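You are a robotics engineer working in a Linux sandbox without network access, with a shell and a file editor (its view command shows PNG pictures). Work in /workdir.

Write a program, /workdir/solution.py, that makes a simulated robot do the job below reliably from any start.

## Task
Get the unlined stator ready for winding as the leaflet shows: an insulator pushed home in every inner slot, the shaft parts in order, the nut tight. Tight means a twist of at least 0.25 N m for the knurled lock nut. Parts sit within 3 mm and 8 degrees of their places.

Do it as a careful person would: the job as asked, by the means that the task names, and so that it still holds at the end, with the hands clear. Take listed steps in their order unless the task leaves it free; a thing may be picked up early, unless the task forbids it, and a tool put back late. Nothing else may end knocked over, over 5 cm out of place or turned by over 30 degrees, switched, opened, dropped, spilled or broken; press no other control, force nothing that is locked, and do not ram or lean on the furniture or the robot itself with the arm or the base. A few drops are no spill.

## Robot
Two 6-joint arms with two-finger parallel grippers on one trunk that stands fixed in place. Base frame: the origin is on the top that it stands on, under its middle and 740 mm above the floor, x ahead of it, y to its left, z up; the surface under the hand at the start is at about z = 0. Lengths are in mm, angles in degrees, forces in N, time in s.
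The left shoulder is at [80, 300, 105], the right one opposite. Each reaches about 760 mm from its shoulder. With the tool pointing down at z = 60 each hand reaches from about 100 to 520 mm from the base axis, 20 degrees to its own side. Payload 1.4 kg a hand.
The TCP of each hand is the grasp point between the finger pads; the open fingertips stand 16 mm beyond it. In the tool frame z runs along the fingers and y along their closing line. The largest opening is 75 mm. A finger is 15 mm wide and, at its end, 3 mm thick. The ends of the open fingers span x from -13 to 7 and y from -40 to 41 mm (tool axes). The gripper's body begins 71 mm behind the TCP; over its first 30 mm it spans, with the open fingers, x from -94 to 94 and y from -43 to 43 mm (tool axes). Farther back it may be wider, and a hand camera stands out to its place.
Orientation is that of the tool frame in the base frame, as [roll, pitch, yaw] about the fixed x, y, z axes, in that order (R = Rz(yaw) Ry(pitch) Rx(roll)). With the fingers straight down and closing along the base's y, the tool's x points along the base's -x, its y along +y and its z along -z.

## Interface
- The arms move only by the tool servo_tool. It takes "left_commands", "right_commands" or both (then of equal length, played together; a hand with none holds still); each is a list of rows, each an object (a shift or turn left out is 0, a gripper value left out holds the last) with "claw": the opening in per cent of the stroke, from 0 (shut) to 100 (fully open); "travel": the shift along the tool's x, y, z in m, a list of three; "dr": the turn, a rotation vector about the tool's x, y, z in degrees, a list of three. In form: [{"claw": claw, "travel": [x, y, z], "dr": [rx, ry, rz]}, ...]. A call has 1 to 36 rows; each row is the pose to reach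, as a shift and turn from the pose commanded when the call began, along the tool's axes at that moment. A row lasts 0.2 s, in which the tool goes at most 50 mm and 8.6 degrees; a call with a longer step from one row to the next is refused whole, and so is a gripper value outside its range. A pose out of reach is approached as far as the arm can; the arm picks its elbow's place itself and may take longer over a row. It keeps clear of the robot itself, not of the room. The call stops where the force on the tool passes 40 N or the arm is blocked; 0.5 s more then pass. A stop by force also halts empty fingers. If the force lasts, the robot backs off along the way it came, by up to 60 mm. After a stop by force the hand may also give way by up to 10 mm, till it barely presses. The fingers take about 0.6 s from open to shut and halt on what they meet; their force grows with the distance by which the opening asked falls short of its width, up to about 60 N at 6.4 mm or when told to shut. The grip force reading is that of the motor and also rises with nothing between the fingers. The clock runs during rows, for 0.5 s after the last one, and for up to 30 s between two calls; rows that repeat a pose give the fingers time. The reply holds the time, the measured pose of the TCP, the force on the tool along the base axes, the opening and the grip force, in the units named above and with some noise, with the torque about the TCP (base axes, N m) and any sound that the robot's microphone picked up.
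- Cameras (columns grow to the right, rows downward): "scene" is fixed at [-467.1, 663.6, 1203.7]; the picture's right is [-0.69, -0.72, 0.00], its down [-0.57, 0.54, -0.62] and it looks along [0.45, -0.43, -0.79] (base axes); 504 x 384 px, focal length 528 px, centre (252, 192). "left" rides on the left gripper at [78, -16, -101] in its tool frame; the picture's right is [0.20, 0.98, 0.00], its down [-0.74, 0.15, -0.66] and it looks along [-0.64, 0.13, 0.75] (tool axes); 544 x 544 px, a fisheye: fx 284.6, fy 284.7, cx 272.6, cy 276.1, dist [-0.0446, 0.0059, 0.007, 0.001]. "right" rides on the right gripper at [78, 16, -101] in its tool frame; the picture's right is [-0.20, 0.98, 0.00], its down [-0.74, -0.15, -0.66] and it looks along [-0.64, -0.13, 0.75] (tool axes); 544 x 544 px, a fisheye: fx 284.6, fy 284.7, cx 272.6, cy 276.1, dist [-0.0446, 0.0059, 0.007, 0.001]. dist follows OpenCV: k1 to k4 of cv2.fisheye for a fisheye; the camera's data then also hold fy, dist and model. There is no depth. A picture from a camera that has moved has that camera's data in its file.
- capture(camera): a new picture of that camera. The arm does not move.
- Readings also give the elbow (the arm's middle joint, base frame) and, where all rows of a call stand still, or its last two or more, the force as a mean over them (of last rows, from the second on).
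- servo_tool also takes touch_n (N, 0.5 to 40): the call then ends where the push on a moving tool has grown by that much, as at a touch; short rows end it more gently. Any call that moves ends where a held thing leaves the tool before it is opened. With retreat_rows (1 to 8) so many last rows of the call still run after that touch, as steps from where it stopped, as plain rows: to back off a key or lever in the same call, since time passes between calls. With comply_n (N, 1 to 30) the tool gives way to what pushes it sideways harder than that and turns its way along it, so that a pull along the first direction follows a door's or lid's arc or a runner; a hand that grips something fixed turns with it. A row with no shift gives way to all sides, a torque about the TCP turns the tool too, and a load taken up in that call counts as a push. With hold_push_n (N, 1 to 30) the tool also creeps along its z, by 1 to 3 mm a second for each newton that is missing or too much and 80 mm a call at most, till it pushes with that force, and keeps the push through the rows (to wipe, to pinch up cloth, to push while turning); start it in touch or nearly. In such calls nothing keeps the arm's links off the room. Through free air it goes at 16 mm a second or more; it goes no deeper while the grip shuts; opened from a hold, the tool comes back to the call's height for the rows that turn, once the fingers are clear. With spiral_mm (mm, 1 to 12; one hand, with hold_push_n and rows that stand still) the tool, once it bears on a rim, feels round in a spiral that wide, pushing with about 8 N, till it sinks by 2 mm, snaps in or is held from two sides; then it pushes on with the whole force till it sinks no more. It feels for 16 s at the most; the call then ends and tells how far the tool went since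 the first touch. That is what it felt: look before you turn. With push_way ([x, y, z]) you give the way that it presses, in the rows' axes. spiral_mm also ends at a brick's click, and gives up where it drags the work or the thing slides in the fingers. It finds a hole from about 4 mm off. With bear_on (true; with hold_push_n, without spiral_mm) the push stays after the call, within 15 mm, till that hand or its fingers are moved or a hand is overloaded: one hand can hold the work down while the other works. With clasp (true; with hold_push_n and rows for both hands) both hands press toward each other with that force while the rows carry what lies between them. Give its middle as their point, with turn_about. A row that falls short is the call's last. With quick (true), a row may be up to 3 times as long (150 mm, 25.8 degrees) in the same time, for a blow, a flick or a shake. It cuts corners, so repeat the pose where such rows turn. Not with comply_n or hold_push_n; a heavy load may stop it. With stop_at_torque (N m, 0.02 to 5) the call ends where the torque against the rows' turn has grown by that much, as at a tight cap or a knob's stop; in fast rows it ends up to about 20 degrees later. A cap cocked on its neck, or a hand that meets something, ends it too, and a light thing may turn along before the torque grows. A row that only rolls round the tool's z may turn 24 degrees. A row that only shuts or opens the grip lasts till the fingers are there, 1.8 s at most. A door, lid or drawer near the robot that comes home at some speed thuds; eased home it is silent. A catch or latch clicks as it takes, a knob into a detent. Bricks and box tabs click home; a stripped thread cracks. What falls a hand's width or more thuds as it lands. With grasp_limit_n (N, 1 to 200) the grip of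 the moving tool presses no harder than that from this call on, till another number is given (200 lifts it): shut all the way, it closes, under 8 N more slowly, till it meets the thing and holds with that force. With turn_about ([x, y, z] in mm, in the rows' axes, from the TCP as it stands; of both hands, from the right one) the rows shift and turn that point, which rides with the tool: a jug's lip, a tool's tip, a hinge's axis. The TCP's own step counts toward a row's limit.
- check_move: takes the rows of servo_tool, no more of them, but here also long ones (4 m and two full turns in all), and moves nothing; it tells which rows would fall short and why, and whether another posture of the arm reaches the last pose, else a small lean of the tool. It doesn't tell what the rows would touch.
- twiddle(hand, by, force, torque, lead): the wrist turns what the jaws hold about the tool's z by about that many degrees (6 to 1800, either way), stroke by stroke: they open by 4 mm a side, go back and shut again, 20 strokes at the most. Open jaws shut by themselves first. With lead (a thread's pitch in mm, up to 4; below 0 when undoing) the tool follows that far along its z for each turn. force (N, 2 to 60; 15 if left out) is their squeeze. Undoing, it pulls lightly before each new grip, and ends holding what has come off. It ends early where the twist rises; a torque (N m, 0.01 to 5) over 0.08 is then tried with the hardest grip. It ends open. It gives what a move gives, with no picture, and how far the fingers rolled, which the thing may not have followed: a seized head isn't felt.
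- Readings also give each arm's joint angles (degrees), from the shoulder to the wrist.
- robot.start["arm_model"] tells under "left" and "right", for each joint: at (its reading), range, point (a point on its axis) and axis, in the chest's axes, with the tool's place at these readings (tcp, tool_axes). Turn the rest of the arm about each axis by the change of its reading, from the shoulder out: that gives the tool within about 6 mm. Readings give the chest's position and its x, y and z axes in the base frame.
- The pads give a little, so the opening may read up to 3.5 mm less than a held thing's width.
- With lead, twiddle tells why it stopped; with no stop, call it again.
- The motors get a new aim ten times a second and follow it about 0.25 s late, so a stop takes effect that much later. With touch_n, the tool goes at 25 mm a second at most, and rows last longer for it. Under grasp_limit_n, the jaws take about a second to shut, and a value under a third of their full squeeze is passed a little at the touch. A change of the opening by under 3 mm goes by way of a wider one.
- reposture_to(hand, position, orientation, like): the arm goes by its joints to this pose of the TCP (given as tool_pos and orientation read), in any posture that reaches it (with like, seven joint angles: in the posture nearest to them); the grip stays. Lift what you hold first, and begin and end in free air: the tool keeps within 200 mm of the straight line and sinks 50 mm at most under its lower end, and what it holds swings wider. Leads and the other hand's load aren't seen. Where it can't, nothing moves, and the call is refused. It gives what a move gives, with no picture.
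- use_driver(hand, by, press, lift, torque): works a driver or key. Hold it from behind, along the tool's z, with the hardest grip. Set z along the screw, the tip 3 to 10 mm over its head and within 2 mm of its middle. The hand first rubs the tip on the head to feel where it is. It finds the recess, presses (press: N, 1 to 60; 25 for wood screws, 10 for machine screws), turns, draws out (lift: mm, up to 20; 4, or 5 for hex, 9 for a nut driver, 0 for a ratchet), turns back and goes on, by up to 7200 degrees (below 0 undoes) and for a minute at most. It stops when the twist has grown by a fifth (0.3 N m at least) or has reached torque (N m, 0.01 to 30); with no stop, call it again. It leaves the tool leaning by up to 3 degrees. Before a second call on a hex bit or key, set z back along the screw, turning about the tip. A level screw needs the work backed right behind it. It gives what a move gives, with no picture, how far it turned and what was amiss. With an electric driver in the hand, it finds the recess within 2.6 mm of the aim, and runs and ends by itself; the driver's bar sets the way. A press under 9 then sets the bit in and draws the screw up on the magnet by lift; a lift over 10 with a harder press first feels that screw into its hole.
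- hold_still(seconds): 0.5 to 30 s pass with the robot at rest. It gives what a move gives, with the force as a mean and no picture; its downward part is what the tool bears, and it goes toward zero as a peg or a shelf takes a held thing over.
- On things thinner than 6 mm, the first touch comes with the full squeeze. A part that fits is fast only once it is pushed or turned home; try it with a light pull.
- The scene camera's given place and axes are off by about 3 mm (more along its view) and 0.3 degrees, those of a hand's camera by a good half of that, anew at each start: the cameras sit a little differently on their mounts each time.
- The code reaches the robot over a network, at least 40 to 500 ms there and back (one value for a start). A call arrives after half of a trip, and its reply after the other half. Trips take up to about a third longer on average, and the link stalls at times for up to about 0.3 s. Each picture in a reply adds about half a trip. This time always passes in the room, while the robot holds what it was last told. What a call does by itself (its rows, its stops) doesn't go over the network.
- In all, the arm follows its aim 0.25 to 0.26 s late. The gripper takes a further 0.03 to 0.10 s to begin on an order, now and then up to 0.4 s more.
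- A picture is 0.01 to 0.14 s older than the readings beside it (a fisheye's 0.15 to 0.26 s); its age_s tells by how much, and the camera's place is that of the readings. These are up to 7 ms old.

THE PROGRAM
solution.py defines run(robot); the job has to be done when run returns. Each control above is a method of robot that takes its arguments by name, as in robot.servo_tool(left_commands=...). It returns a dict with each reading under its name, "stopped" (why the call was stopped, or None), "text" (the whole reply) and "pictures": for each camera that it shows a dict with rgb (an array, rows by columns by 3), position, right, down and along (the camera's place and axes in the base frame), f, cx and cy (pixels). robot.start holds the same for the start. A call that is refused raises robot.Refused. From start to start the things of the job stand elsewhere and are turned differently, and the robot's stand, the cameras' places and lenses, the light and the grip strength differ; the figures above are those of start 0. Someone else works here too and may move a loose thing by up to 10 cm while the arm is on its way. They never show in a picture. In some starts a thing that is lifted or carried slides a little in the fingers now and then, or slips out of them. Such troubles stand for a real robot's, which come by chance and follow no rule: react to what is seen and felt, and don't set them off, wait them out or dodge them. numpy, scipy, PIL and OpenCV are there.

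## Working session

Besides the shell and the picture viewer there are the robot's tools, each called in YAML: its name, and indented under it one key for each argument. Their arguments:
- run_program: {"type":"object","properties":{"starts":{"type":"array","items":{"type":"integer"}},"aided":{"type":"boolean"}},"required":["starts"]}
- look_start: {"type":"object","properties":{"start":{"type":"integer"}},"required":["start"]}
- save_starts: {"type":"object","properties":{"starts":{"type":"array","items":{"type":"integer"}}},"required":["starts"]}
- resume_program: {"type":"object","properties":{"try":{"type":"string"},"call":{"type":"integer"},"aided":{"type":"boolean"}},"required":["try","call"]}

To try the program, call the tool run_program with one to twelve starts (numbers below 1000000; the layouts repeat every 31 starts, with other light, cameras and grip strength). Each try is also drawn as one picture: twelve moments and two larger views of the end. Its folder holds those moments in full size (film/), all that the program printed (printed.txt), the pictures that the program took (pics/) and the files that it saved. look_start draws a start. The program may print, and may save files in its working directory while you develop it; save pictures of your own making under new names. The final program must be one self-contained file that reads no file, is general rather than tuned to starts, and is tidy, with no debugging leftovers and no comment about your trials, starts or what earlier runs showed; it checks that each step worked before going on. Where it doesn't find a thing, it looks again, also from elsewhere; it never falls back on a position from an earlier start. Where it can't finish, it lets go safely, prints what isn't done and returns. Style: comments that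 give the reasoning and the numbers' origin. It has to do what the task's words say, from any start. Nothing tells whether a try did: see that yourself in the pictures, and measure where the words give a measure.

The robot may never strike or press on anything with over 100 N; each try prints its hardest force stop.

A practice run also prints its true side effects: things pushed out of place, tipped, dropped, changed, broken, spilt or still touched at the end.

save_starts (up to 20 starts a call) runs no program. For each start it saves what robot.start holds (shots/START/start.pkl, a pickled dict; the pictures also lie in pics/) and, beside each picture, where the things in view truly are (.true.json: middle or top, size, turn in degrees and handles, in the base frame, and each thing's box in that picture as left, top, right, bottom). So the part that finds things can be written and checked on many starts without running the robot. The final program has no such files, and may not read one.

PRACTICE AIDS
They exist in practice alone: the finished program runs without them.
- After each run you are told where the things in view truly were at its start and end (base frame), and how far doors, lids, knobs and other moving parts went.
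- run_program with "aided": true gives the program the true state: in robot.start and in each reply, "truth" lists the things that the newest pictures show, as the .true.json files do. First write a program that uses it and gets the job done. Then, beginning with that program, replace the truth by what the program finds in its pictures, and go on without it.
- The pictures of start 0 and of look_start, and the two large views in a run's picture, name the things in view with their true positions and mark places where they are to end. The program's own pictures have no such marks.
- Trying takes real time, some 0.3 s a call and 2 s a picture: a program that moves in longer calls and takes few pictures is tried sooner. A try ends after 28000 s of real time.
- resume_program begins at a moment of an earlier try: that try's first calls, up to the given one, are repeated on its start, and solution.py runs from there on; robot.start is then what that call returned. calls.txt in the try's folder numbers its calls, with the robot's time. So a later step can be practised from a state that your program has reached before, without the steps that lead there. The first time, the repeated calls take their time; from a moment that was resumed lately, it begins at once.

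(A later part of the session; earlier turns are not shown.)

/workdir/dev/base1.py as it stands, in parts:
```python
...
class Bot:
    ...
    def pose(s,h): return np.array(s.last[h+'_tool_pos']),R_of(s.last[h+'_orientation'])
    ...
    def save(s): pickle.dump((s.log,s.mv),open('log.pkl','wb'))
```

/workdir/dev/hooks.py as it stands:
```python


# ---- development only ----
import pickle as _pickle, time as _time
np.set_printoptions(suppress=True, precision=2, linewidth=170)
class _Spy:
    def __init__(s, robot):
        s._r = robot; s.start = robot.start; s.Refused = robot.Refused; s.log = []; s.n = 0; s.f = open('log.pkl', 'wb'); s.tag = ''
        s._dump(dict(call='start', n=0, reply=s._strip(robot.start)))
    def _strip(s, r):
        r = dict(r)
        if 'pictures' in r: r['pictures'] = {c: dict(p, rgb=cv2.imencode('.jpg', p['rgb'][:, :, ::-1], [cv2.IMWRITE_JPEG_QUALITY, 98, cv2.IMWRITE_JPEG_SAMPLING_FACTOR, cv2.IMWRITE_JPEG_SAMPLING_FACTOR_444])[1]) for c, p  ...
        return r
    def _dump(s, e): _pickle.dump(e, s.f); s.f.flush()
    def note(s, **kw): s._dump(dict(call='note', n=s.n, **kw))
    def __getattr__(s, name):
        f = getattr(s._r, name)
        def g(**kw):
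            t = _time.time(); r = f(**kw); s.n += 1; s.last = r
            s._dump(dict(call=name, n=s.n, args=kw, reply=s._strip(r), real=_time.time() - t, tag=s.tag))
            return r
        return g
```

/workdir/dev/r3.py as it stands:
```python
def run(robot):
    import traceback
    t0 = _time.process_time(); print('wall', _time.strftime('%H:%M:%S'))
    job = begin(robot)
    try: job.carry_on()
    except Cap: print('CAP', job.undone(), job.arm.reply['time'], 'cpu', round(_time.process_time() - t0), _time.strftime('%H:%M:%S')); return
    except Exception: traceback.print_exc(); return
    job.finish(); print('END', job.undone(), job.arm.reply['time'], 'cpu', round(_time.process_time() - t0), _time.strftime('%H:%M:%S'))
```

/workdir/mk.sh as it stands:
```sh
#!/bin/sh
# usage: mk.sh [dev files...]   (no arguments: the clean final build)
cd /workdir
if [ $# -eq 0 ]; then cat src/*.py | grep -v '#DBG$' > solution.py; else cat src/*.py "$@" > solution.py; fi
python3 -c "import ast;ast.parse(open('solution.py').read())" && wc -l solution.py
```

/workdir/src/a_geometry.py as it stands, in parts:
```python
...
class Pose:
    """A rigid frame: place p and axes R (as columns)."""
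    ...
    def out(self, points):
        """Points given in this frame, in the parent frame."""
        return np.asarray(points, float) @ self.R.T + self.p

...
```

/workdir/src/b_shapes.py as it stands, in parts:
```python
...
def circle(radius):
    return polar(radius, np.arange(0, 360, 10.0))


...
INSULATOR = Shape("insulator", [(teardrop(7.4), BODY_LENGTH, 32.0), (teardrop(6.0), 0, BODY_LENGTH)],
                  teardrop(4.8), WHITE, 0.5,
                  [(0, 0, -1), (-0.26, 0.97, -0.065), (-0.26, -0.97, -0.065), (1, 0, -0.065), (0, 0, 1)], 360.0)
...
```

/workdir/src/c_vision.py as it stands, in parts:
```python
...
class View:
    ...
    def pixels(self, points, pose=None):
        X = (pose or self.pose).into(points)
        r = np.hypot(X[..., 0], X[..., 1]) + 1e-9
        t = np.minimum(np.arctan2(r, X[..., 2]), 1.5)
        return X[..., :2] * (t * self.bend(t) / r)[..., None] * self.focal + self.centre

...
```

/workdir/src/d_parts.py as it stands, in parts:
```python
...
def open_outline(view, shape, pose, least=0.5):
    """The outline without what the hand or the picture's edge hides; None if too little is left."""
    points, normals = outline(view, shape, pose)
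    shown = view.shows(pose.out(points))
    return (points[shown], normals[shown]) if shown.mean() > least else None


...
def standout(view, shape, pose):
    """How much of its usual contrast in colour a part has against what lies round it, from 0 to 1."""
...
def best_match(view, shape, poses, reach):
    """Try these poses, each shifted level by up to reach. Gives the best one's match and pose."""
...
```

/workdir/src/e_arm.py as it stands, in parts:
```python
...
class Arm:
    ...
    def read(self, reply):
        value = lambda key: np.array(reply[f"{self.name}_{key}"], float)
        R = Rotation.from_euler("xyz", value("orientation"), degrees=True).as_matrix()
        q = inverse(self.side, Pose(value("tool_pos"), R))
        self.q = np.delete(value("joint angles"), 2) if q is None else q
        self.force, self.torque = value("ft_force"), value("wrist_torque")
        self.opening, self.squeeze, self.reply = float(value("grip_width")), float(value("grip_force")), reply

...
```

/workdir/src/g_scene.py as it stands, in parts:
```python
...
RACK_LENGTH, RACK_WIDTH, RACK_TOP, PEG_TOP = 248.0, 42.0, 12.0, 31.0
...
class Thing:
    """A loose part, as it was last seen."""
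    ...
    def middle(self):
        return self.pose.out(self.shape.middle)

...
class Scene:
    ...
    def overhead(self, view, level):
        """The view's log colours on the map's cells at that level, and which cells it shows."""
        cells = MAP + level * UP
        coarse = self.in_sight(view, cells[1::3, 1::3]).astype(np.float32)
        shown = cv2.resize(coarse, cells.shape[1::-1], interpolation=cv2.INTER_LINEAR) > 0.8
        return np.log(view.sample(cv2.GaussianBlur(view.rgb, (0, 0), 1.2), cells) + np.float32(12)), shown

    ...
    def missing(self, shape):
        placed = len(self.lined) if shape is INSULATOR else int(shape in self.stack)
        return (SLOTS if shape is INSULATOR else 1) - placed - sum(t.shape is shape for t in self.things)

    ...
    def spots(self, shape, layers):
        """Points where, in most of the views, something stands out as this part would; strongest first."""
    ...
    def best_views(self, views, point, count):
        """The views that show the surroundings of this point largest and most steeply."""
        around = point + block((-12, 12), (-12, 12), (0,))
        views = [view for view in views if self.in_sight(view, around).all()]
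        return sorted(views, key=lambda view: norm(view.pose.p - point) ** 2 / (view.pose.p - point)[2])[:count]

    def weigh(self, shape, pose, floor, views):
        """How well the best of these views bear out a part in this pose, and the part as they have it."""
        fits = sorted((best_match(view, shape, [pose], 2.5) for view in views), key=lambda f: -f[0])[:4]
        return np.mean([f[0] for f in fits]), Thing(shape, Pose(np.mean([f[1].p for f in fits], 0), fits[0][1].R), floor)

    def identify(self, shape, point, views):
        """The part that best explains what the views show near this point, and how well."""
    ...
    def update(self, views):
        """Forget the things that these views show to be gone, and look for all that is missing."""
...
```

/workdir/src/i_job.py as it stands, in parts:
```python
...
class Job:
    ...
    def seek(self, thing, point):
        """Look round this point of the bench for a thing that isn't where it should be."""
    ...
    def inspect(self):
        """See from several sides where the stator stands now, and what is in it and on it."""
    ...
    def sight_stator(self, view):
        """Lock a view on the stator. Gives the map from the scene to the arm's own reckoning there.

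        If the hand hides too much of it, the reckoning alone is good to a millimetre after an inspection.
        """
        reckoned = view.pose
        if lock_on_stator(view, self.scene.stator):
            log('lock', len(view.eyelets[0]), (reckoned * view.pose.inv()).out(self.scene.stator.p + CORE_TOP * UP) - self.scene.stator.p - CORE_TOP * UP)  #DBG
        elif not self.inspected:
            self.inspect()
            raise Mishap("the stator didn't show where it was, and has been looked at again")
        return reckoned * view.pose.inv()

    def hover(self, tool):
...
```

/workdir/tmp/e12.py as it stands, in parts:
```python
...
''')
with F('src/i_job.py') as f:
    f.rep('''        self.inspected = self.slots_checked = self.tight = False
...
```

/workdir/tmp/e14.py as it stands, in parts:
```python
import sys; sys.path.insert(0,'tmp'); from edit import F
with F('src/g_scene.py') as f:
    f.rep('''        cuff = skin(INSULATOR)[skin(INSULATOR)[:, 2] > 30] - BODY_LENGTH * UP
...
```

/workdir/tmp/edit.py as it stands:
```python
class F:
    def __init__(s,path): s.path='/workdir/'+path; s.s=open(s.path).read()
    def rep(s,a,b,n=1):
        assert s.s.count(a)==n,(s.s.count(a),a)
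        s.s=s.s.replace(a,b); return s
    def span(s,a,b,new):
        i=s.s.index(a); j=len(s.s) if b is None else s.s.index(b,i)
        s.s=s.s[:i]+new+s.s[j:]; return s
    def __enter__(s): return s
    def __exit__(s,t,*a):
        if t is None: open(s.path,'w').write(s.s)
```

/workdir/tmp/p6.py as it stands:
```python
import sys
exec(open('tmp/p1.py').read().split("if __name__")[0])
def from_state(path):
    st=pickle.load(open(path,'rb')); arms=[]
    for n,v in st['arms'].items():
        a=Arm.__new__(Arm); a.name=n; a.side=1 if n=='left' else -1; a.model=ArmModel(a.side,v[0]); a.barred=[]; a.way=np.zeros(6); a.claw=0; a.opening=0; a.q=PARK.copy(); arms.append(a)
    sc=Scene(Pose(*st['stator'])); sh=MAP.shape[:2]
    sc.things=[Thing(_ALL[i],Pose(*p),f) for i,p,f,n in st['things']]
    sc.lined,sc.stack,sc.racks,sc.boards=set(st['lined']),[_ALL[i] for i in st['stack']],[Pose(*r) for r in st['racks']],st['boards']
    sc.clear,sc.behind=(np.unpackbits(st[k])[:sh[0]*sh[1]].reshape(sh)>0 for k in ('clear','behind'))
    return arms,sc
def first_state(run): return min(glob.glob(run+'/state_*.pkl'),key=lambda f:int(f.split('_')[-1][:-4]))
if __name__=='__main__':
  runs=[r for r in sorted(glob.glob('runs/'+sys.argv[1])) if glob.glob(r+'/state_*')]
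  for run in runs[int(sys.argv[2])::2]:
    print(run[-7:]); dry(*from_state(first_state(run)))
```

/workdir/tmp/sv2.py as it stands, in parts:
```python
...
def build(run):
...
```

```bash
cd /workdir && cat src/d_parts.py && cat tmp/sv.py | head -40 && sed -n 1,123p src/b_shapes.py
```

```text
# ------------------------------------------------------- parts in pictures

def trace(view, pose, corners, count):
    """Points spread evenly round a convex body's outline, their outward normals in the picture,
    and a test for pixels that the body covers."""
    uv = view.pixels(pose.out(corners))
    loop = cv2.convexHull(uv.astype(np.float32), returnPoints=False)[:, 0]
    after = np.roll(loop, -1)
    sides = uv[after] - uv[loop]
    lengths = np.linalg.norm(sides, axis=1) + 1e-9
    along = (np.arange(count) + 0.5) / count * lengths.sum()
    k = np.searchsorted(np.cumsum(lengths), along)
    share = 1 - (np.cumsum(lengths)[k] - along) / lengths[k]
    normals = sides[:, ::-1] * [1, -1] / lengths[:, None]

    def covers(pixels):
        return ((pixels[:, None] - uv[loop]) * normals).sum(2).max(1) < 0.3

    return corners[loop[k]] + share[:, None] * (corners[after[k]] - corners[loop[k]]), normals[k], covers


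def outline(view, shape, pose):
    """The edges that a part shows in a view: points in its frame, and their normals in the picture."""
    traces, edges = [trace(view, pose, solid, 48) for solid in shape.solids], []
    for own in traces:
        shown = np.ones(48, bool)
        for other in traces:
            if other is not own:
                shown &= ~other[2](view.pixels(pose.out(own[0])))
        edges.append((own[0][shown], own[1][shown]))
    sight = pose.into(view.pose.p) - shape.middle
    if abs(sight[2]) > 0.35 * norm(sight):
        end = (shape.height if sight[2] > 0 else 0) * UP
        bore, normals, _ = trace(view, pose, shape.bore + end, 20 if shape.tint is WHITE else 32)
        edges.append((bore, -normals))
        if shape.tint is not WHITE:
            edges.append(trace(view, pose, circle(shape.radius) + end, 32)[:2])
    return [np.concatenate(column) for column in zip(*edges)]


def open_outline(view, shape, pose, least=0.5):
    """The outline without what the hand or the picture's edge hides; None if too little is left."""
    points, normals = outline(view, shape, pose)
    shown = view.shows(pose.out(points))
    return (points[shown], normals[shown]) if shown.mean() > least else None


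def slopes(image, blur):
    image = cv2.GaussianBlur(image, (0, 0), blur)
    return cv2.Sobel(image, -1, 1, 0) / 8, cv2.Sobel(image, -1, 0, 1) / 8


class Edges:
    """The edges in the piece of a picture round a point. A clear one counts for nearly 1.

    An insulator is whiter than all round it, so its edges have a known sign. The rings are shiny
    or dark, and any change of colour counts for them: their edge directions are kept as doubled angles.
    """

    def __init__(self, view, shape, point, blur, reach=20.0):
        scale = 1.25 * view.focal[0] / norm(point - view.pose.p)
        half = min(260, int(scale * (norm(np.ptp(shape.corners, axis=0)) / 2 + reach)) + 6)
        middle = np.clip(np.round(view.pixels(point)), 0, 543)
        piece = np.log(cv2.getRectSubPix(view.rgb, (2 * half + 1,) * 2, tuple(middle)) + np.float32(12))
        self.corner, self.signed = middle - half, shape.tint is WHITE
        knee = 0.1 / math.hypot(blur, 1.0)
        if self.signed:
            x, y = slopes(piece @ np.float32(shape.tint), blur)
            self.field = -np.dstack([x, y]) / np.sqrt(x * x + y * y + knee ** 2)[..., None]
        else:
            x, y = slopes(piece @ np.float32([[0.4, 1.2, -0.7], [0.4, -1.2, -0.7], [0.2, 0, 1.4]]), blur)
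            power = (x * x + y * y).sum(2) + 1e-9
            self.field = (np.dstack([(x * x - y * y).sum(2), 2 * (x * y).sum(2)])
                          / np.sqrt(power * (power + knee ** 2))[..., None])

    def score(self, pixels, normals):
        """The mean match of each row of outline pixels."""
        field = cv2.remap(self.field, (pixels - self.corner).astype(np.float32), None, cv2.INTER_LINEAR)
        x, y = normals.T
        if not self.signed:
            x, y = x * x - y * y, 2 * x * y
        match = field[..., 0] * x + field[..., 1] * y
        return np.where(match > 0, match * np.sqrt(abs(match)), 0.3 * match).mean(1)


def refine(view, shape, pose, ways, pivot, steps=(1.5, 0.8, 0.8, 0.4, 0.4, 0.2, 0.1), cost=0.0, least=0.5):
    """Slide and turn a pose along these ways (rows of shift and turn about the pivot) to fit best.

    Each unit gone along a way takes cost times its square off the match.
    """
    def moved(x):
        return Pose(pivot).nudged(x @ ways) * Pose(-pivot) * pose

    edges, gone = Edges(view, shape, pose.out(shape.middle), 0.8), np.zeros(len(ways))
    tries = np.array(list(itertools.product((0, -1, 1), repeat=len(ways))))
    for number, step in enumerate(steps):
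        if number % 3 == 0:
            shown = open_outline(view, shape, moved(gone), least)
            if shown is None:
                return 0.0, pose
            origin, base = gone, view.pixels(moved(gone).out(shown[0]))
            drifts = np.array([view.pixels(moved(gone + e).out(shown[0])) - base for e in np.eye(len(ways))])
        options = gone + step * tries
        scores = edges.score(base + np.tensordot(options - origin, drifts, 1), shown[1])
        best = (scores - cost * (options ** 2).sum(1)).argmax()
        gone = options[best]
    return float(scores[best]), moved(gone)


def settle_on_floor(view, shape, pose):
    """Refine the place and the turn of a part that rests on something level."""
    ways = np.array([[1, 0, 0, 0, 0, 0], [0, 1, 0, 0, 0, 0], [0, 0, 0, 0, 0, 4.0]])
    is_round = shape is not INSULATOR and pose.R[2, 2] > 0.9
    return refine(view, shape, pose, ways[:2] if is_round else ways, pose.out(shape.middle))


def standout(view, shape, pose):
    """How much of its usual contrast in colour a part has against what lies round it, from 0 to 1."""
    points, normals = trace(view, pose, shape.corners, 48)[:2]
    pixels, step = view.pixels(pose.out(points)), normals * 3.5 * view.focal[0] / norm(pose.p - view.pose.p)
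    inner, outer = (np.log(cv2.remap(view.rgb, np.float32([ring]), None, cv2.INTER_LINEAR)[0] + 12.0) @ shape.tint
                    for ring in (pixels - 1.5 * step, pixels + step))
    return np.clip(np.median(inner - outer) / shape.contrast, 0, 1)


def best_match(view, shape, poses, reach):
    """Try these poses, each shifted level by up to reach. Gives the best one's match and pose."""
    edges, found = Edges(view, shape, poses[0].out(shape.middle), 1.2, reach + 8), []
    shifts = grid(reach, min(1.5, max(1.0, reach / 7))).reshape(-1, 3)
    for pose in poses:
        shown = open_outline(view, shape, pose)
        if shown is not None:
            middle = pose.out(shape.middle)
            slides = view.pixels(middle + shifts) - view.pixels(middle)
            scores = edges.score(view.pixels(pose.out(shown[0]))[None] + slides[:, None], shown[1])
            found.append((scores.max(), pose.moved(shifts[scores.argmax()])))
    found.sort(key=lambda f: -f[0])
    match, pose = max([settle_on_floor(view, shape, pose) for score, pose in found[:4] if score > 0.8 * found[0][0]],
                      key=lambda f: f[0], default=(0.0, poses[0]))
    if shape in COLOURED and match > 0:
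        # These stand out by over 0.7 even with an insulator on them, and look-alikes by under 0.45.
        match += 0.35 * (standout(view, shape, pose) - 0.6)
    return match, pose


def rest_poses(view, shape, pixel, floor, rests):
    """The ways in which a part whose middle shows at this pixel may rest on that floor."""
    poses = []
    for R in rests:
        height = shape.resting(R, shape.middle, floor).out(shape.middle)[2]
        span = 360 if shape is INSULATOR else 180 if R[2, 2] < 0.9 else 1
        poses += [shape.resting(rot_z(yaw) @ R, view.ground(pixel, height), floor) for yaw in range(0, span, 15)]
    return poses


def fit_in_jaws(view, shape, part, tool, pinch):
    """Refine the pose of a held part. The jaws centre it, but it may have slid or swung between them."""
    (x, y, z), still = tool.R.T, np.zeros(3)
    across = np.cross(y, part.out(shape.middle) - view.pose.p)
    across /= norm(across)
    # Its distance from the camera shows only in its size, and that only if its outline is large and clear.
    ways = np.array([np.r_[across, still], np.r_[0.6 * y, still], np.r_[still, 2.5 * y]]
                    + [np.r_[1.6 * np.cross(across, y), still]] * (shape in COLOURED))

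    def fit(ahead, aside, swing):
        start = Pose(pinch).nudged(np.r_[ahead * z + aside * x, swing * y]) * Pose(-pinch) * part
        return refine(view, shape, start, ways, pinch, cost=0.004, least=0.2)

    match, seen = fit(0, 0, 0)
    if match < 0.5:
        # In the hand's shadow a part matches badly even where it is, so another pose has to be far better.
        others = itertools.starmap(fit, itertools.product((-10, -5, 0, 5, 10), (-6, 0, 6), (-24, -12, 0, 12, 24)))
        _, seen = max([(max(0.5, match + 0.15), seen), *others], key=lambda f: f[0])
    log('in hand', match, pose_miss(part.inv() * seen, Pose([0, 0, 0])))  #DBG
    return seen


def rise_over(views, shape, seat, rises):
    """How well these views bear out a part at one of these heights over its seat, and which that is."""
    middle, scores, play = seat.out(shape.middle), [], grid(0.6, 0.6).reshape(-1, 3)
    for view in views:
        shown = open_outline(view, shape, seat)
        if shown is not None:
            places = seat.out(shown[0]) + (np.multiply.outer(rises, UP)[:, None] + play).reshape(-1, 1, 3)
            scores.append(Edges(view, shape, middle, 0.8, 28).score(view.pixels(places), shown[1]).reshape(len(rises), -1))
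    if not scores:
        return 0.0, 0.0
    # The shaft may hide a part from one side, so the worst of several views is left out.
    scores = np.sort(scores, 0)[len(scores) > 2:].mean(0).max(1)
    return float(scores.max()), float(rises[scores.argmax()])


def notch_turn(view, pose):
    """How far the plate's notches are turned from where this pose has them, and how clearly they show."""
    angles = np.arange(0, 360, SLOT_STEP / 8)
    points = pose.out(polar(np.array([[24.5], [25.5], [26.5]]), angles) + PLATE.height * UP)
    shade = -np.log(view.sample(view.rgb, points) + np.float32(12)) @ np.float32(PLATE.tint)
    teeth = (shade.mean(0) * np.exp(1j * np.radians(SLOTS * angles))).reshape(SLOTS, 8).mean(1)
    teeth = teeth[view.shows(points).all(0).reshape(SLOTS, 8).all(1)]
    if len(teeth) < 3:
        return 0.0, 0.0
    votes = (teeth / (abs(teeth) + 0.02)).mean()
    return math.degrees(np.angle(votes)) / SLOTS, abs(votes)


exec(open('dev/off.py').read())
def survey_views(run):
    L=load(run); rb=FakeRobot(); rb.start=L[0]['reply']; arms=[Arm(rb,'left'),Arm(rb,'right')]; by={a.name:a for a in arms}
    n0=min(int(f.split('_')[-1][:-4]) for f in glob.glob(run+'/state_*.pkl'))
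    views=[]; truth={}; last={}
    for e in L:
        if e['n']>n0: break
        for t in e.get('reply',{}).get('truth',[]): truth[(t['name'],tuple(t['centre']))]=t
        if e['call']=='capture':
            n=e['args']['camera']; a=by[n]; p=e['reply']['pictures'][n]
            u,_,v=np.linalg.svd(np.array([p[k] for k in ('right','down','along')]).T)
            q=inverse(a.side,Pose(p['position'],u@v)*camera_mount(a.side).inv())
            d=q-last.get(n,HOME); last[n]=q
            views.append(View(p,a,Stance(a.side,q,np.sign(d)*(abs(d)>1.5)))); views[-1].n=e['n']
    return arms,views,list(truth.values())
if __name__=='__main__':
  for run in sorted(glob.glob('runs/'+sys.argv[1]))[int(sys.argv[2])::2]:
    arms,views,truth=survey_views(run); t0=time.time()
    st=learn(arms,None,views[:26]); c1=[sum(v.sighting is not None and v.arm is a for v in views) for a in arms]
    for v in views[26:]: v.pose=v.stance.camera(v.arm.model)
    st=learn(arms,st,views); c2=[sum(v.sighting is not None and v.arm is a for v in views) for a in arms]
    print(run[-7:],c1,c2,st.p,'%.0fs'%(time.time()-t0),[a.model.errors[OFFSET].round(1).tolist() for a in arms],flush=True)
# ------------------------------------------------------------------ shapes
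# Sizes were measured in hand-camera pictures, against the arms' own travel.

SLOTS = 14
SLOT_STEP = 360.0 / SLOTS
CORE_RADIUS, CORE_BOTTOM, CORE_TOP = 76.0, 58.0, 78.5
EYELET_CIRCLE, EYELET_RADIUS = 65.6, 5.3       # the white liners of the outer slots, flush with the core
SLOT_CIRCLE = 50.1                     # the middle of each inner slot's wide end
SHAFT_RADIUS, SHAFT_TOP = 7.5, 164.0
EYELETS = polar(EYELET_CIRCLE, np.arange(SLOTS) * SLOT_STEP) + CORE_TOP * UP


def circle(radius):
    return polar(radius, np.arange(0, 360, 10.0))


def teardrop(radius):
    """An insulator's outline round the middle of its wide end; the narrow end lies toward -x."""
    flank = 90 + TAPER
    return np.r_[polar(radius, np.linspace(-flank, flank, 15)),
                 polar(radius - 3.1, np.linspace(flank, 360 - flank, 9)) - [TEARDROP_LENGTH, 0, 0]]


def resting_axes(down):
    """The axes of a part that rests with this direction of its own frame down."""
    down = np.array(down) / norm(down)
    axis = np.cross(UP, down)
    return from_rotvec((axis / norm(axis) if norm(axis) else np.array([1, 0, 0]))
                       * math.degrees(math.acos(-down[2])))


class Shape:
    """A kind of part. Its frame has the origin in its foot and z along its bore.

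    tint weighs the logs of red, green and blue so that the part is lighter than all that lies
    round it, by about contrast; downs are the directions on which it can rest.
    """

    def __init__(self, name, layers, bore, tint, contrast, downs, period=0.0):
        self.name, self.bore, self.tint, self.contrast, self.period = name, bore, tint, contrast, period
        self.solids = [np.r_[outline + low * UP, outline + high * UP] for outline, low, high in layers]
        self.corners = np.concatenate(self.solids)
        self.middle = (self.corners.min(0) + self.corners.max(0)) / 2
        self.height, self.radius = self.corners[:, 2].max(), self.corners[:, 0].max()
        self.rests = [resting_axes(down) for down in downs]

    def resting(self, R, middle, floor):
        """The pose with these axes that has its middle over that point and lies on the floor."""
        p = middle - R @ self.middle
        return Pose([p[0], p[1], floor - (self.corners @ R[2]).min()], R)


def ring(name, diameter, height, bore, tint, contrast, period=0.0):
    return Shape(name, [(circle(diameter / 2), 0, height)], circle(bore / 2), tint, contrast,
                 [(0, 0, -1), (1, 0, 0)], period)


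TEARDROP_LENGTH, TAPER = 11.9, 15.0    # between the middles of the two round ends; a flank's slant
BODY_LENGTH = 21.5                     # what goes into the slot; the cuff stays above the core
WHITE = (0.5, -2.0, 2.5)
# Lying, an insulator rests on its cuff and its foot, so 3.7 degrees off level.
INSULATOR = Shape("insulator", [(teardrop(7.4), BODY_LENGTH, 32.0), (teardrop(6.0), 0, BODY_LENGTH)],
                  teardrop(4.8), WHITE, 0.5,
                  [(0, 0, -1), (-0.26, 0.97, -0.065), (-0.26, -0.97, -0.065), (1, 0, -0.065), (0, 0, 1)], 360.0)
CUFF = Shape("cuff", [(teardrop(7.4), BODY_LENGTH, 32.0)], teardrop(4.8), WHITE, 0.5, [])     # what shows of one in its slot
GUARD = ring("red hub guard", 52, 12, 19.5, (1, -1, 0), 0.9)
SPACER = ring("brass spacer", 24.5, 34, 15.5, (0.6, 0.4, -1), 0.7)
PLATE = ring("green index plate", 53, 10, 15.5, (-0.3, 1.6, -0.8), 0.6, SLOT_STEP)
COLLAR = ring("black collar", 30, 20, 15.5, (0.8, -1.8, 0), 1.0)
NUT = ring("lock nut", 36, 14, 15.0, (1.0, -1.2, 1.2), 0.5)
SHAFT_PARTS = [GUARD, SPACER, PLATE, COLLAR, NUT]      # in the leaflet's order
COLOURED = [GUARD, SPACER, PLATE]
WEIGHTS = {INSULATOR: 0.0, GUARD: 0.25, SPACER: 0.75, PLATE: 1.0, COLLAR: 0.6, NUT: 0.7}   # N, from the wrist's sag


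class Solids:
    """Some convex bodies, each given by its corners."""

    def __init__(self, bodies):
        faces = [np.unique(ConvexHull(body).equations.round(5), axis=0) for body in bodies]
        self.corners, self.faces = np.concatenate(bodies), np.concatenate(faces)
        self.firsts = np.cumsum([0] + [len(f) for f in faces[:-1]])

    def outside(self, points):
        return points @ self.faces[:, :3].T + self.faces[:, 3]

    def gap(self, points):
        """How far the nearest of these points is from the bodies, or a little less."""
        return float(np.maximum.reduceat(self.outside(points), self.firsts, 1).min()) if len(points) else 99.0

    def hide(self, eye, points, margin):
        """Which points lie behind one of the bodies, grown by margin, as seen from eye."""
        near, far = self.outside(eye) - margin, self.outside(points) - margin
        cross = near / (near - far + 1e-9)
        enter = np.maximum.reduceat(np.where(far < near, cross, 0), self.firsts, 1)
        leave = np.minimum.reduceat(np.where(far >= near, cross, 1), self.firsts, 1)
        return (enter < np.minimum(leave, 1)).any(1)


def block(xs, ys, zs):
    return np.array(list(itertools.product(xs, ys, zs)), float)


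def finger_bodies(opening):
    """The fingers in the tool frame: flat wedges, 3 mm thick at the tip and 25 mm at the root."""
    profile = [(6, 16), (10, -65), (-97, -65), (-97, -53), (-9, 16)]
    finger = np.array([(x, opening / 2 + thick * (3 + 0.28 * (16 - z)), z) for x, z in profile for thick in (0, 1)])
    return [finger, finger * [1, -1, 1], block((-100, 10), (-43, 43), (-65, -101))]


@functools.cache
def fingers(opening):
    return Solids(finger_bodies(opening))


@functools.cache
def hand(side, opening):
    """The whole hand in the tool frame: fingers and palm, wrist, camera and its stalk."""
    wrist = np.array([[x - 44, y, z] for x, y, _ in polar(36.0, np.arange(0, 360, 45.0)) for z in (-100, -200)])
    return Solids(finger_bodies(opening) + [wrist, block((68, 110), (-31 * side, -side), (-97, -139)),
                                            block((-20, 72), (-31 * side, 15 * side), (-108, -139))])
```

```bash
cd /workdir && export OMP_NUM_THREADS=1 && ./mk.sh dev/hooks.py dev/job.py dev/r3.py && ls runs | tail -30 && time python3 tmp/sv2.py '029_start56' 0
```

```text
2617 solution.py
024_start6
024_start8
025_start0
026_start1
027_start32
027_start38
027_start40
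027_start41
027_start45
027_start47
027_start48
027_start50
027_start52
027_start53
027_start56
027_start60
028_start33
028_start42
028_start44
028_start46
028_start49
028_start51
028_start54
028_start55
028_start57
028_start58
028_start59
028_start61
029_start42
029_start56
029_start56 1 45s missing [] minmatch 0.60 [('insul', [234.0, 272.0, 23.0], 0.6, [-6.0, 60.0, -5.0])]
real	0m45.679s
user	0m45.243s
sys	0m0.472s
```

```bash
cd /workdir && export OMP_NUM_THREADS=1 && cat > tmp/ph1.py <<'E'
import sys
exec(open('tmp/sv2.py').read().split("if __name__=='__main__':\n  for run in sorted(glob.glob('runs/'+sys.argv[1]))[int(sys.argv[2])::2]:\n    t0=time.time(); arms,sc,views,truth=build")[0])
arms,sc,views,truth=build('runs/029_start56')
from PIL import Image
tiles=[]
def tile(point,things,n=6):
    row=[]
    for v in sc.best_views(views,np.array(point,float),n):
        uv=v.pixels(np.array(point,float)); s=4; h=36
        im=cv2.getRectSubPix(v.rgb,(2*h,2*h),tuple(map(float,uv))); im=cv2.resize(im,None,fx=s,fy=s,interpolation=cv2.INTER_CUBIC).astype(np.uint8).copy()
        for th in things:
            o=open_outline(v,th.shape,th.pose)
            if o is not None:
                for p in v.pixels(th.pose.out(o[0])):
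                    q=((p-uv+h-0.5)*s+s/2).astype(int); cv2.circle(im,tuple(map(int,q)),1,(255,0,0),-1)
            print(v.n, 'standout',round(float(standout(v,th.shape,th.pose)),2), 'match',round(best_match(v,th.shape,[th.pose],2.5)[0],2))
        row.append(im)
    while len(row)<n: row.append(np.zeros((288,288,3),np.uint8))
    return np.hstack(row)
ph=[t for t in sc.things if t.match<0.62 and t.shape is INSULATOR]
print([(t.middle.round(),t.match) for t in ph])
r=sc.identify(INSULATOR,np.array([300,-13,16.]),views); print(r[0], r[1] and r[1].middle)
print([ (t.middle.round().tolist(),round(float(t.match),2)) for t in sc.things])
Image.fromarray(np.vstack([tile((234,272,23),ph[:1]),tile((300,-13,16),[r[1]] if r[1] else [])])).save('tmp/a.png')
layers={level:[sc.overhead(v,level) for v in views] for level in (10.,26.)}
print([p.round().tolist() for p in sc.spots(INSULATOR,layers)])
print(sc.stator.p,[r.p for r in sc.racks])
E
python3 tmp/ph1.py
```

```text
[(array([234., 272.,  23.]), np.float64(0.5972918231332234))]
0.5937623518792315 [302.79 -16.13  16.  ]
[([65.0, 644.0, 6.0], 0.97), ([29.0, 447.0, 17.0], 0.98), ([375.0, 197.0, 5.0], 0.61), ([232.0, 156.0, 28.0], 0.78), ([274.0, 620.0, 28.0], 0.76), ([232.0, 122.0, 28.0], 0.72), ([282.0, 653.0, 28.0], 0.71), ([366.0, 727.0, 16.0], 0.72), ([376.0, 685.0, 16.0], 0.74), ([137.0, 502.0, 16.0], 0.89), ([407.0, 390.0, 16.0], 0.78), ([172.0, 646.0, 16.0], 0.81), ([165.0, 425.0, 16.0], 0.89), ([355.0, 194.0, 26.0], 0.77), ([242.0, 211.0, 28.0], 0.83), ([276.0, 78.0, 16.0], 0.71), ([316.0, 126.0, 7.0], 0.81), ([28.0, 100.0, 10.0], 0.72), ([234.0, 272.0, 23.0], 0.6)]
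101 standout 0.59 match 0.57
34 standout 0.65 match 0.54
92 standout 0.59 match 0.52
98 standout 0.58 match 0.6
40 standout 0.17 match 0.29
31 standout 0.15 match 0.57
16 standout 0.0 match 0.85
37 standout 0.0 match 0.53
10 standout 0.0 match 0.46
13 standout 0.04 match 0.51
34 standout 0.0 match 0.37
40 standout 0.0 match 0.33
[[276.0, 620.0, 26.0], [284.0, 660.0, 26.0], [364.0, 724.0, 26.0], [372.0, 736.0, 10.0], [376.0, 680.0, 26.0], [328.0, 128.0, 10.0], [308.0, 116.0, 10.0], [308.0, 132.0, 10.0], [384.0, 696.0, 10.0], [140.0, 496.0, 26.0], [500.0, 528.0, 26.0], [408.0, 384.0, 26.0], [172.0, 644.0, 26.0], [292.0, 688.0, 10.0], [484.0, 464.0, 26.0], [160.0, 424.0, 26.0], [248.0, 340.0, 10.0], [352.0, 188.0, 26.0], [28.0, 480.0, 10.0], [24.0, 424.0, 26.0], [248.0, 436.0, 10.0], [244.0, 72.0, 10.0], [244.0, 204.0, 26.0], [244.0, 244.0, 10.0], [-20.0, 440.0, 10.0], [272.0, 72.0, 26.0], [52.0, 464.0, 10.0], [236.0, 360.0, 26.0], [244.0, 268.0, 10.0], [80.0, 632.0, 10.0], [268.0, -112.0, 10.0], [216.0, 268.0, 10.0], [268.0, -192.0, 10.0], [244.0, 176.0, 10.0], [232.0, 148.0, 26.0], [236.0, 112.0, 26.0], [68.0, 664.0, 10.0], [220.0, 208.0, 10.0], [48.0, 640.0, 10.0], [220.0, 72.0, 10.0], [312.0, -24.0, 26.0], [220.0, 108.0, 10.0], [256.0, -216.0, 26.0], [252.0, 728.0, 10.0], [56.0, 620.0, 26.0], [-12.0, 304.0, 10.0], [356.0, 248.0, 10.0], [232.0, -104.0, 10.0], [80.0, 348.0, 10.0], [72.0, 652.0, 26.0], [56.0, 48.0, 26.0], [244.0, 548.0, 10.0], [316.0, 740.0, 10.0], [0.0, 88.0, 10.0], [76.0, 444.0, 26.0], [220.0, 40.0, 10.0], [248.0, 44.0, 10.0], [276.0, 572.0, 10.0], [232.0, -148.0, 10.0], [324.0, -224.0, 26.0], [56.0, 92.0, 10.0], [276.0, -152.0, 10.0], [8.0, 320.0, 26.0], [260.0, -176.0, 26.0], [224.0, 624.0, 10.0], [360.0, -224.0, 26.0], [12.0, 112.0, 26.0], [248.0, 300.0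, 10.0], [372.0, -108.0, 10.0], [304.0, -92.0, 26.0], [268.0, 540.0, 10.0], [216.0, 580.0, 10.0], [36.0, 140.0, 10.0], [220.0, 244.0, 10.0], [404.0, 232.0, 10.0], [280.0, -96.0, 26.0], [216.0, 88.0, 26.0], [316.0, -40.0, 10.0], [368.0, 212.0, 10.0], [248.0, 124.0, 10.0], [184.0, 124.0, 10.0], [332.0, 184.0, 10.0], [80.0, 212.0, 10.0], [248.0, 148.0, 10.0], [208.0, 552.0, 10.0], [408.0, -116.0, 10.0], [72.0, 104.0, 26.0], [-20.0, 116.0, 10.0], [64.0, 392.0, 10.0], [80.0, 236.0, 26.0], [236.0, 512.0, 10.0], [184.0, 252.0, 10.0], [248.0, 580.0, 10.0], [-20.0, 344.0, 26.0], [344.0, -156.0, 10.0], [320.0, 212.0, 10.0]]
[285.7  389.15   0.  ] [array([232., 158.,   0.]), array([282.46, 657.99,   0.  ])]
```

View /workdir/tmp/a.png

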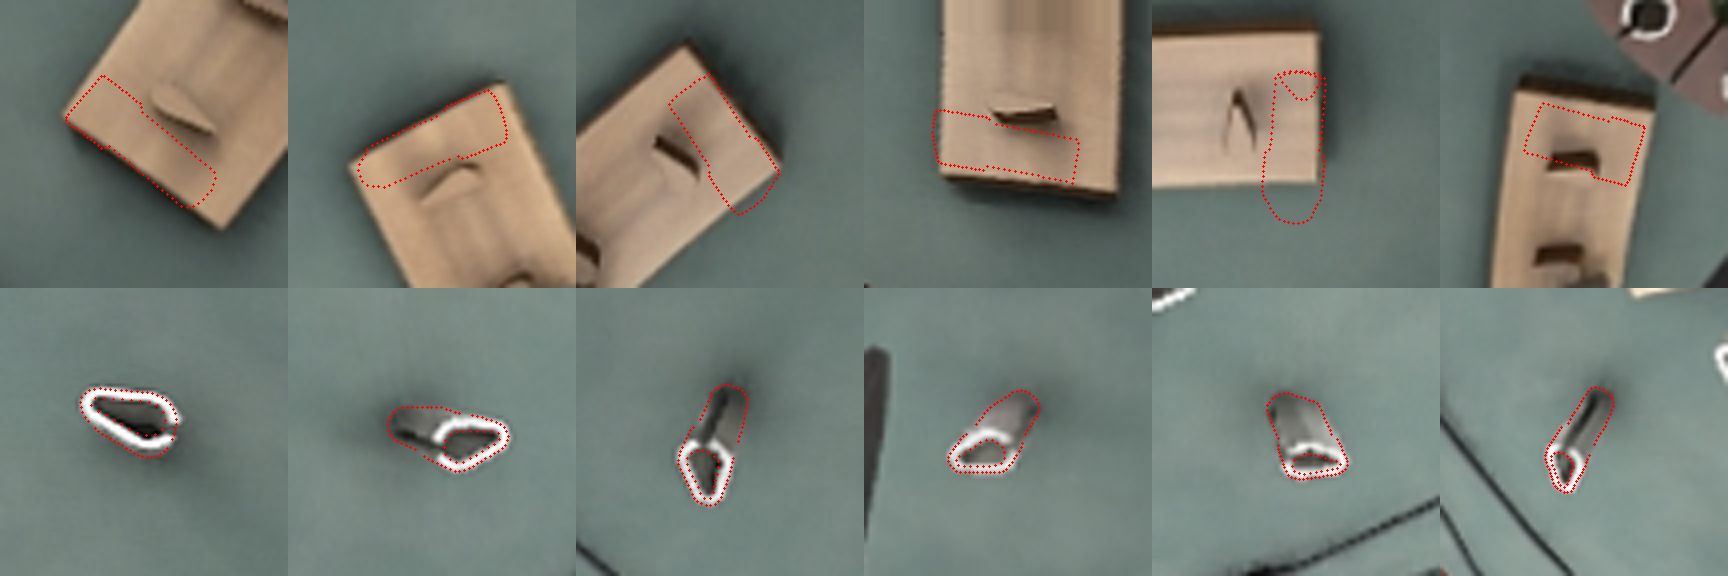

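```bash
cd /workdir && export OMP_NUM_THREADS=1 && python3 - <<'E'
import sys
sys.path.insert(0,'tmp')
from edit import F
with F('src/g_scene.py') as f:
    f.rep('''        return np.mean([f[0] for f in fits]), Thing(shape, Pose(np.mean([f[1].p for f in fits], 0), fits[0][1].R), floor)
''','''        thing = Thing(shape, Pose(np.mean([f[1].p for f in fits], 0), fits[0][1].R), floor)
        # A rack's own corner matches a part lying on it by up to 0.6.
        return np.mean([f[0] for f in fits]) - 0.2 * (floor == RACK_TOP and not thing.upright), thing
''')
with F('src/i_job.py') as f:
    f.rep('''                self.inspect()
            if self.scene.missing(step.thing.shape) > 0:
                self.seek(step.thing, place)
''','''                self.scene.update(self.inspect())
            else:
                self.seek(step.thing, place)
''')
E
./mk.sh dev/hooks.py dev/job.py dev/r3.py && (python3 tmp/sv2.py '02[789]_start*' 0 > tmp/o0.txt 2>&1 & python3 tmp/sv2.py '02[789]_start*' 1 > tmp/o1.txt 2>&1; wait); cat tmp/o0.txt tmp/o1.txt
```

```text
2619 solution.py
027_start32 2 17s missing [] minmatch 0.73 []
027_start40 2 21s missing [] minmatch 0.70 []
027_start45 2 21s missing [] minmatch 0.68 []
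027_start48 2 21s missing [] minmatch 0.65 []
027_start52 2 17s missing [] minmatch 0.72 []
027_start56 1 49s missing [] minmatch 0.55 [('insul', [303.0, -16.0, 16.0], 0.55, [3.0, -3.0, 0.0])]
028_start33 2 30s missing [] minmatch 0.67 []
028_start44 2 42s missing [] minmatch 0.70 []
028_start49 2 27s missing [] minmatch 0.64 []
028_start54 2 25s missing [] minmatch 0.70 []
028_start57 2 46s missing [] minmatch 0.71 []
028_start59 2 27s missing [] minmatch 0.70 []
029_start42 2 25s missing [] minmatch 0.71 []
027_start38 2 25s missing [] minmatch 0.62 []
027_start41 2 28s missing [] minmatch 0.62 []
027_start47 2 29s missing [] minmatch 0.66 []
027_start50 2 16s missing [] minmatch 0.72 []
027_start53 2 20s missing [] minmatch 0.56 []
027_start60 2 19s missing [] minmatch 0.70 []
028_start42 2 25s missing [] minmatch 0.69 []
028_start46 2 45s missing [] minmatch 0.72 []
028_start51 2 34s missing [] minmatch 0.74 []
028_start55 2 43s missing [] minmatch 0.67 []
028_start58 2 34s missing [] minmatch 0.67 []
028_start61 2 25s missing [] minmatch 0.63 []
029_start56 1 44s missing [] minmatch 0.56 [('insul', [303.0, -16.0, 16.0], 0.56, [3.0, -3.0, 0.0])]
```

```bash
cd /workdir && export OMP_NUM_THREADS=1 && cat tmp/p7.py | head -30; cat dev/r3.py; cat dev/job.py | head -70; cat dev/resume.json; ls tmp/st_*.pkl | tr '\n' ' '
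```

```text
exec(open('tmp/p6.py').read().split("if __name__=='__main__':\n  runs")[0])
for r in sys.argv[1:]:
    print('start'+r); dry(*from_state('tmp/st_%s.pkl'%r)); sys.stdout.flush()
def run(robot):
    import traceback
    t0 = _time.process_time(); print('wall', _time.strftime('%H:%M:%S'))
    job = begin(robot)
    try: job.carry_on()
    except Cap: print('CAP', job.undone(), job.arm.reply['time'], 'cpu', round(_time.process_time() - t0), _time.strftime('%H:%M:%S')); return
    except Exception: traceback.print_exc(); return
    job.finish(); print('END', job.undone(), job.arm.reply['time'], 'cpu', round(_time.process_time() - t0), _time.strftime('%H:%M:%S'))
# ---- dev harness for the job ----
import json as _json, os as _os
np.set_printoptions(suppress=True, precision=1, linewidth=200)
_R = None; _shots = []
_ALL = SHAFT_PARTS + [INSULATOR]
class Cap(Exception): pass
_mishaps = [0]; CAP_TIME = 1750; CAP_MISHAPS = 14
def log(*a):
    _mishaps[0] += a[0] == 'MISHAP'
    print('   ', _R.n, *[round(float(x), 2) if isinstance(x, (float, np.floating)) else x for x in a])
def log_step(job, st):
    R = st.grasp.tool.R; tg = st.target
    print('STEP n=%d t=%.0f' % (_R.n, job.arm.reply['time']), st.thing.shape.name, st.thing.middle, 'up' if st.thing.upright else 'lying', st.arm.name,
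          'yaw %d lean %d' % (heading(-R[:, 0]), round(math.degrees(math.acos(max(-1, min(1, -R[2, 2])))))), '->', ('bench', tg.p, 'up' if tg.R[2, 2] > .9 else 'lying') if isinstance(tg, Pose) else tg)
def spy(view, shape, pose, tag):
    _R.note(tag=tag, shape=_ALL.index(shape), pose=(pose.p, pose.R), cam=(view.pose.p, view.pose.R), arm=view.arm.name, opening=view.opening, errors=view.arm.model.errors)
    if tag == 'prior': return
    u = np.round(view.pixels(pose.out(shape.middle))); half = 70 if shape is INSULATOR else 105; k = 210 / half / 1.5
    im = cv2.resize(cv2.getRectSubPix(view.rgb, (2 * half,) * 2, tuple(map(float, np.clip(u, 0, 543)))), (280, 280), interpolation=cv2.INTER_CUBIC)
    P, N = outline(view, shape, pose); ok = view.shows(pose.out(P))
    for p, o in zip((view.pixels(pose.out(P)) - u + half) * k - 0.5, ok): cv2.circle(im, tuple(np.round(p).astype(int)), 1, (255, 0, 255) if o else (255, 255, 0), -1)
    cv2.putText(im, '%d %s' % (_R.n, tag), (2, 14), 0, 0.5, (255, 255, 0)); cv2.imwrite('spy_%04d_%s.jpg' % (_R.n, tag), im[:, :, ::-1])
def _P(p): return (p.p, p.R)
def checkpoint(job):
    sc = job.scene
    if job.arm.reply['time'] > CAP_TIME - 300 * (len(sc.stack) < 5) or _mishaps[0] >= CAP_MISHAPS: raise Cap()
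    st = dict(arms={a.name: (a.model.errors, a.command, a.trim, a.way, a.claw, a.adrift, a.barred) for a in job.arms}, arm=job.arm.name, stator=_P(sc.stator),
              things=[(_ALL.index(t.shape), _P(t.pose), t.floor, t.failures) for t in sc.things], lined=sc.lined, proud=sc.proud, checked=job.slots_checked, chains=[[_P(c) for c in t.chain] for t in sc.things], stack=[_ALL.index(s) for s in sc.stack],
              clear=np.packbits(sc.clear), behind=np.packbits(sc.behind), racks=[_P(r) for r in sc.racks], boards=sc.boards)
    _pickle.dump(st, open('state_%d.pkl' % _R.n, 'wb'))
def restore(job, path):
    st = _pickle.load(open(path, 'rb')); job.arms = [a for a in job.arms if a.name in st['arms']]
    for a in job.arms:
        e, a.command, a.trim, a.way, a.claw, a.adrift, a.barred = st['arms'][a.name]; a.model = ArmModel(a.side, e)
        if a.name == st['arm']: job.arm = a
    sc = job.scene = Scene(Pose(*st['stator'])); job.planner = Planner(sc, job.arms); sh = MAP.shape[:2]
    for i, p, f, n in st['things']: sc.things.append(Thing(_ALL[i], Pose(*p), f)); sc.things[-1].failures = n
    sc.lined, sc.stack, sc.racks, sc.boards = set(st['lined']), [_ALL[i] for i in st['stack']], [Pose(*r) for r in st['racks']], st['boards']
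    sc.proud, job.slots_checked = set(st.get('proud', ())), st.get('checked', False)
    for t, c in zip(sc.things, st.get('chains', [])): t.chain = [Pose(*p) for p in c]
    sc.clear, sc.behind = (np.unpackbits(st[k])[:sh[0] * sh[1]].reshape(sh) > 0 for k in ('clear', 'behind'))
def _entries(run):
    f = open('/workdir/runs/%s/log.pkl' % run, 'rb')
    while True:
        try: yield _pickle.load(f)
        except EOFError: return
def begin(robot):
    """Job, surveyed or restored as /workdir/dev/resume.json says: [[run, call], ...]."""
    global _R
    _R = _Spy(robot); job = Job(_R)
    if robot.start['time'] > 1:
        def off(c):
            es = [e for e in _entries(c[0]) if e['n'] <= c[1] and 'left_tool_pos' in e.get('reply', {})]
            if not es: return 50
            e = es[-1]
            return sum(norm(np.array(e['reply'][k]) - robot.start[k]) for k in ('left_tool_pos', 'right_tool_pos')) + abs(e['reply']['time'] - robot.start['time'])
        run, n = min(_json.load(open('/workdir/dev/resume.json')), key=off); _R.n = n; print('resumed', run, n, off((run, n)))
        m = max(k for k in (int(f[6:-4]) for f in _os.listdir('/workdir/runs/' + run) if f.startswith('state_')) if k <= n)
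        restore(job, '/workdir/runs/%s/state_%d.pkl' % (run, m))
        for e in _entries(run):
            if e['call'] == 'servo_tool' and m < e['n'] <= n:
                for a in job.arms:
                    rows = e['args'].get(a.name + '_commands')
                    if rows:
                        a.command = inverse(a.side, forward(a.side, a.command) * Pose(np.array(rows[-1]['travel']) * 1000, from_rotvec(rows[-1]['dr']))); a.claw = rows[-1]['claw'] * 0.75; job.arm = a
    else: job.survey()
    return job
[["019_start0",289]]
tmp/st_32.pkl tmp/st_33.pkl tmp/st_38.pkl tmp/st_40.pkl tmp/st_41.pkl tmp/st_42.pkl tmp/st_44.pkl tmp/st_45.pkl tmp/st_46.pkl tmp/st_47.pkl tmp/st_48.pkl tmp/st_49.pkl tmp/st_50.pkl tmp/st_51.pkl tmp/st_52.pkl tmp/st_53.pkl tmp/st_54.pkl tmp/st_55.pkl tmp/st_56.pkl tmp/st_57.pkl tmp/st_58.pkl tmp/st_59.pkl tmp/st_60.pkl tmp/st_61.pkl 
```

```bash
cd /workdir && export OMP_NUM_THREADS=1 && sed -i 's/CAP_TIME = 1750; CAP_MISHAPS = 14/CAP_TIME = 2400; CAP_MISHAPS = 16/' dev/job.py && ./mk.sh dev/hooks.py dev/job.py dev/r3.py && (timeout 150 python3 tmp/p7.py 33 > tmp/o0.txt 2>&1 & timeout 150 python3 tmp/p7.py 47 > tmp/o1.txt 2>&1; wait); cut -c1-170 tmp/o0.txt | tail -32; cut -c1-170 tmp/o1.txt | tail -32; python3 -m pyflakes solution.py 2>&1 | head
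```

```text
2619 solution.py
start33
  27s 21 iL0/0>s8 c0.2 | iL0/5>s13 c0.1 | iL0/-12>s7 c0.4 | iL0/0>s1 c0.2 | iL13/0>s0 c0.4 | iL0/-24>s2 c1.3 | iL-13/0>s9 c1.1 push32 | iR0/-12>s6 c0.4 | iR0/8>s4 c0.0 pu
start47
  30s 24 iL0/-12>s7 c0.4 | iL-13/0>s8 c0.4 push32 | iL0/5>s0 c0.3 push30 | iL13/-12>s1 c0.9 | iR0/0>s4 c0.2 | iR0/0>s5 c0.2 | iR0/0>s3 c0.2 | iR-13/0>s12 c0.4 | iR-13/0>s
python3.13: No module named pyflakes
```

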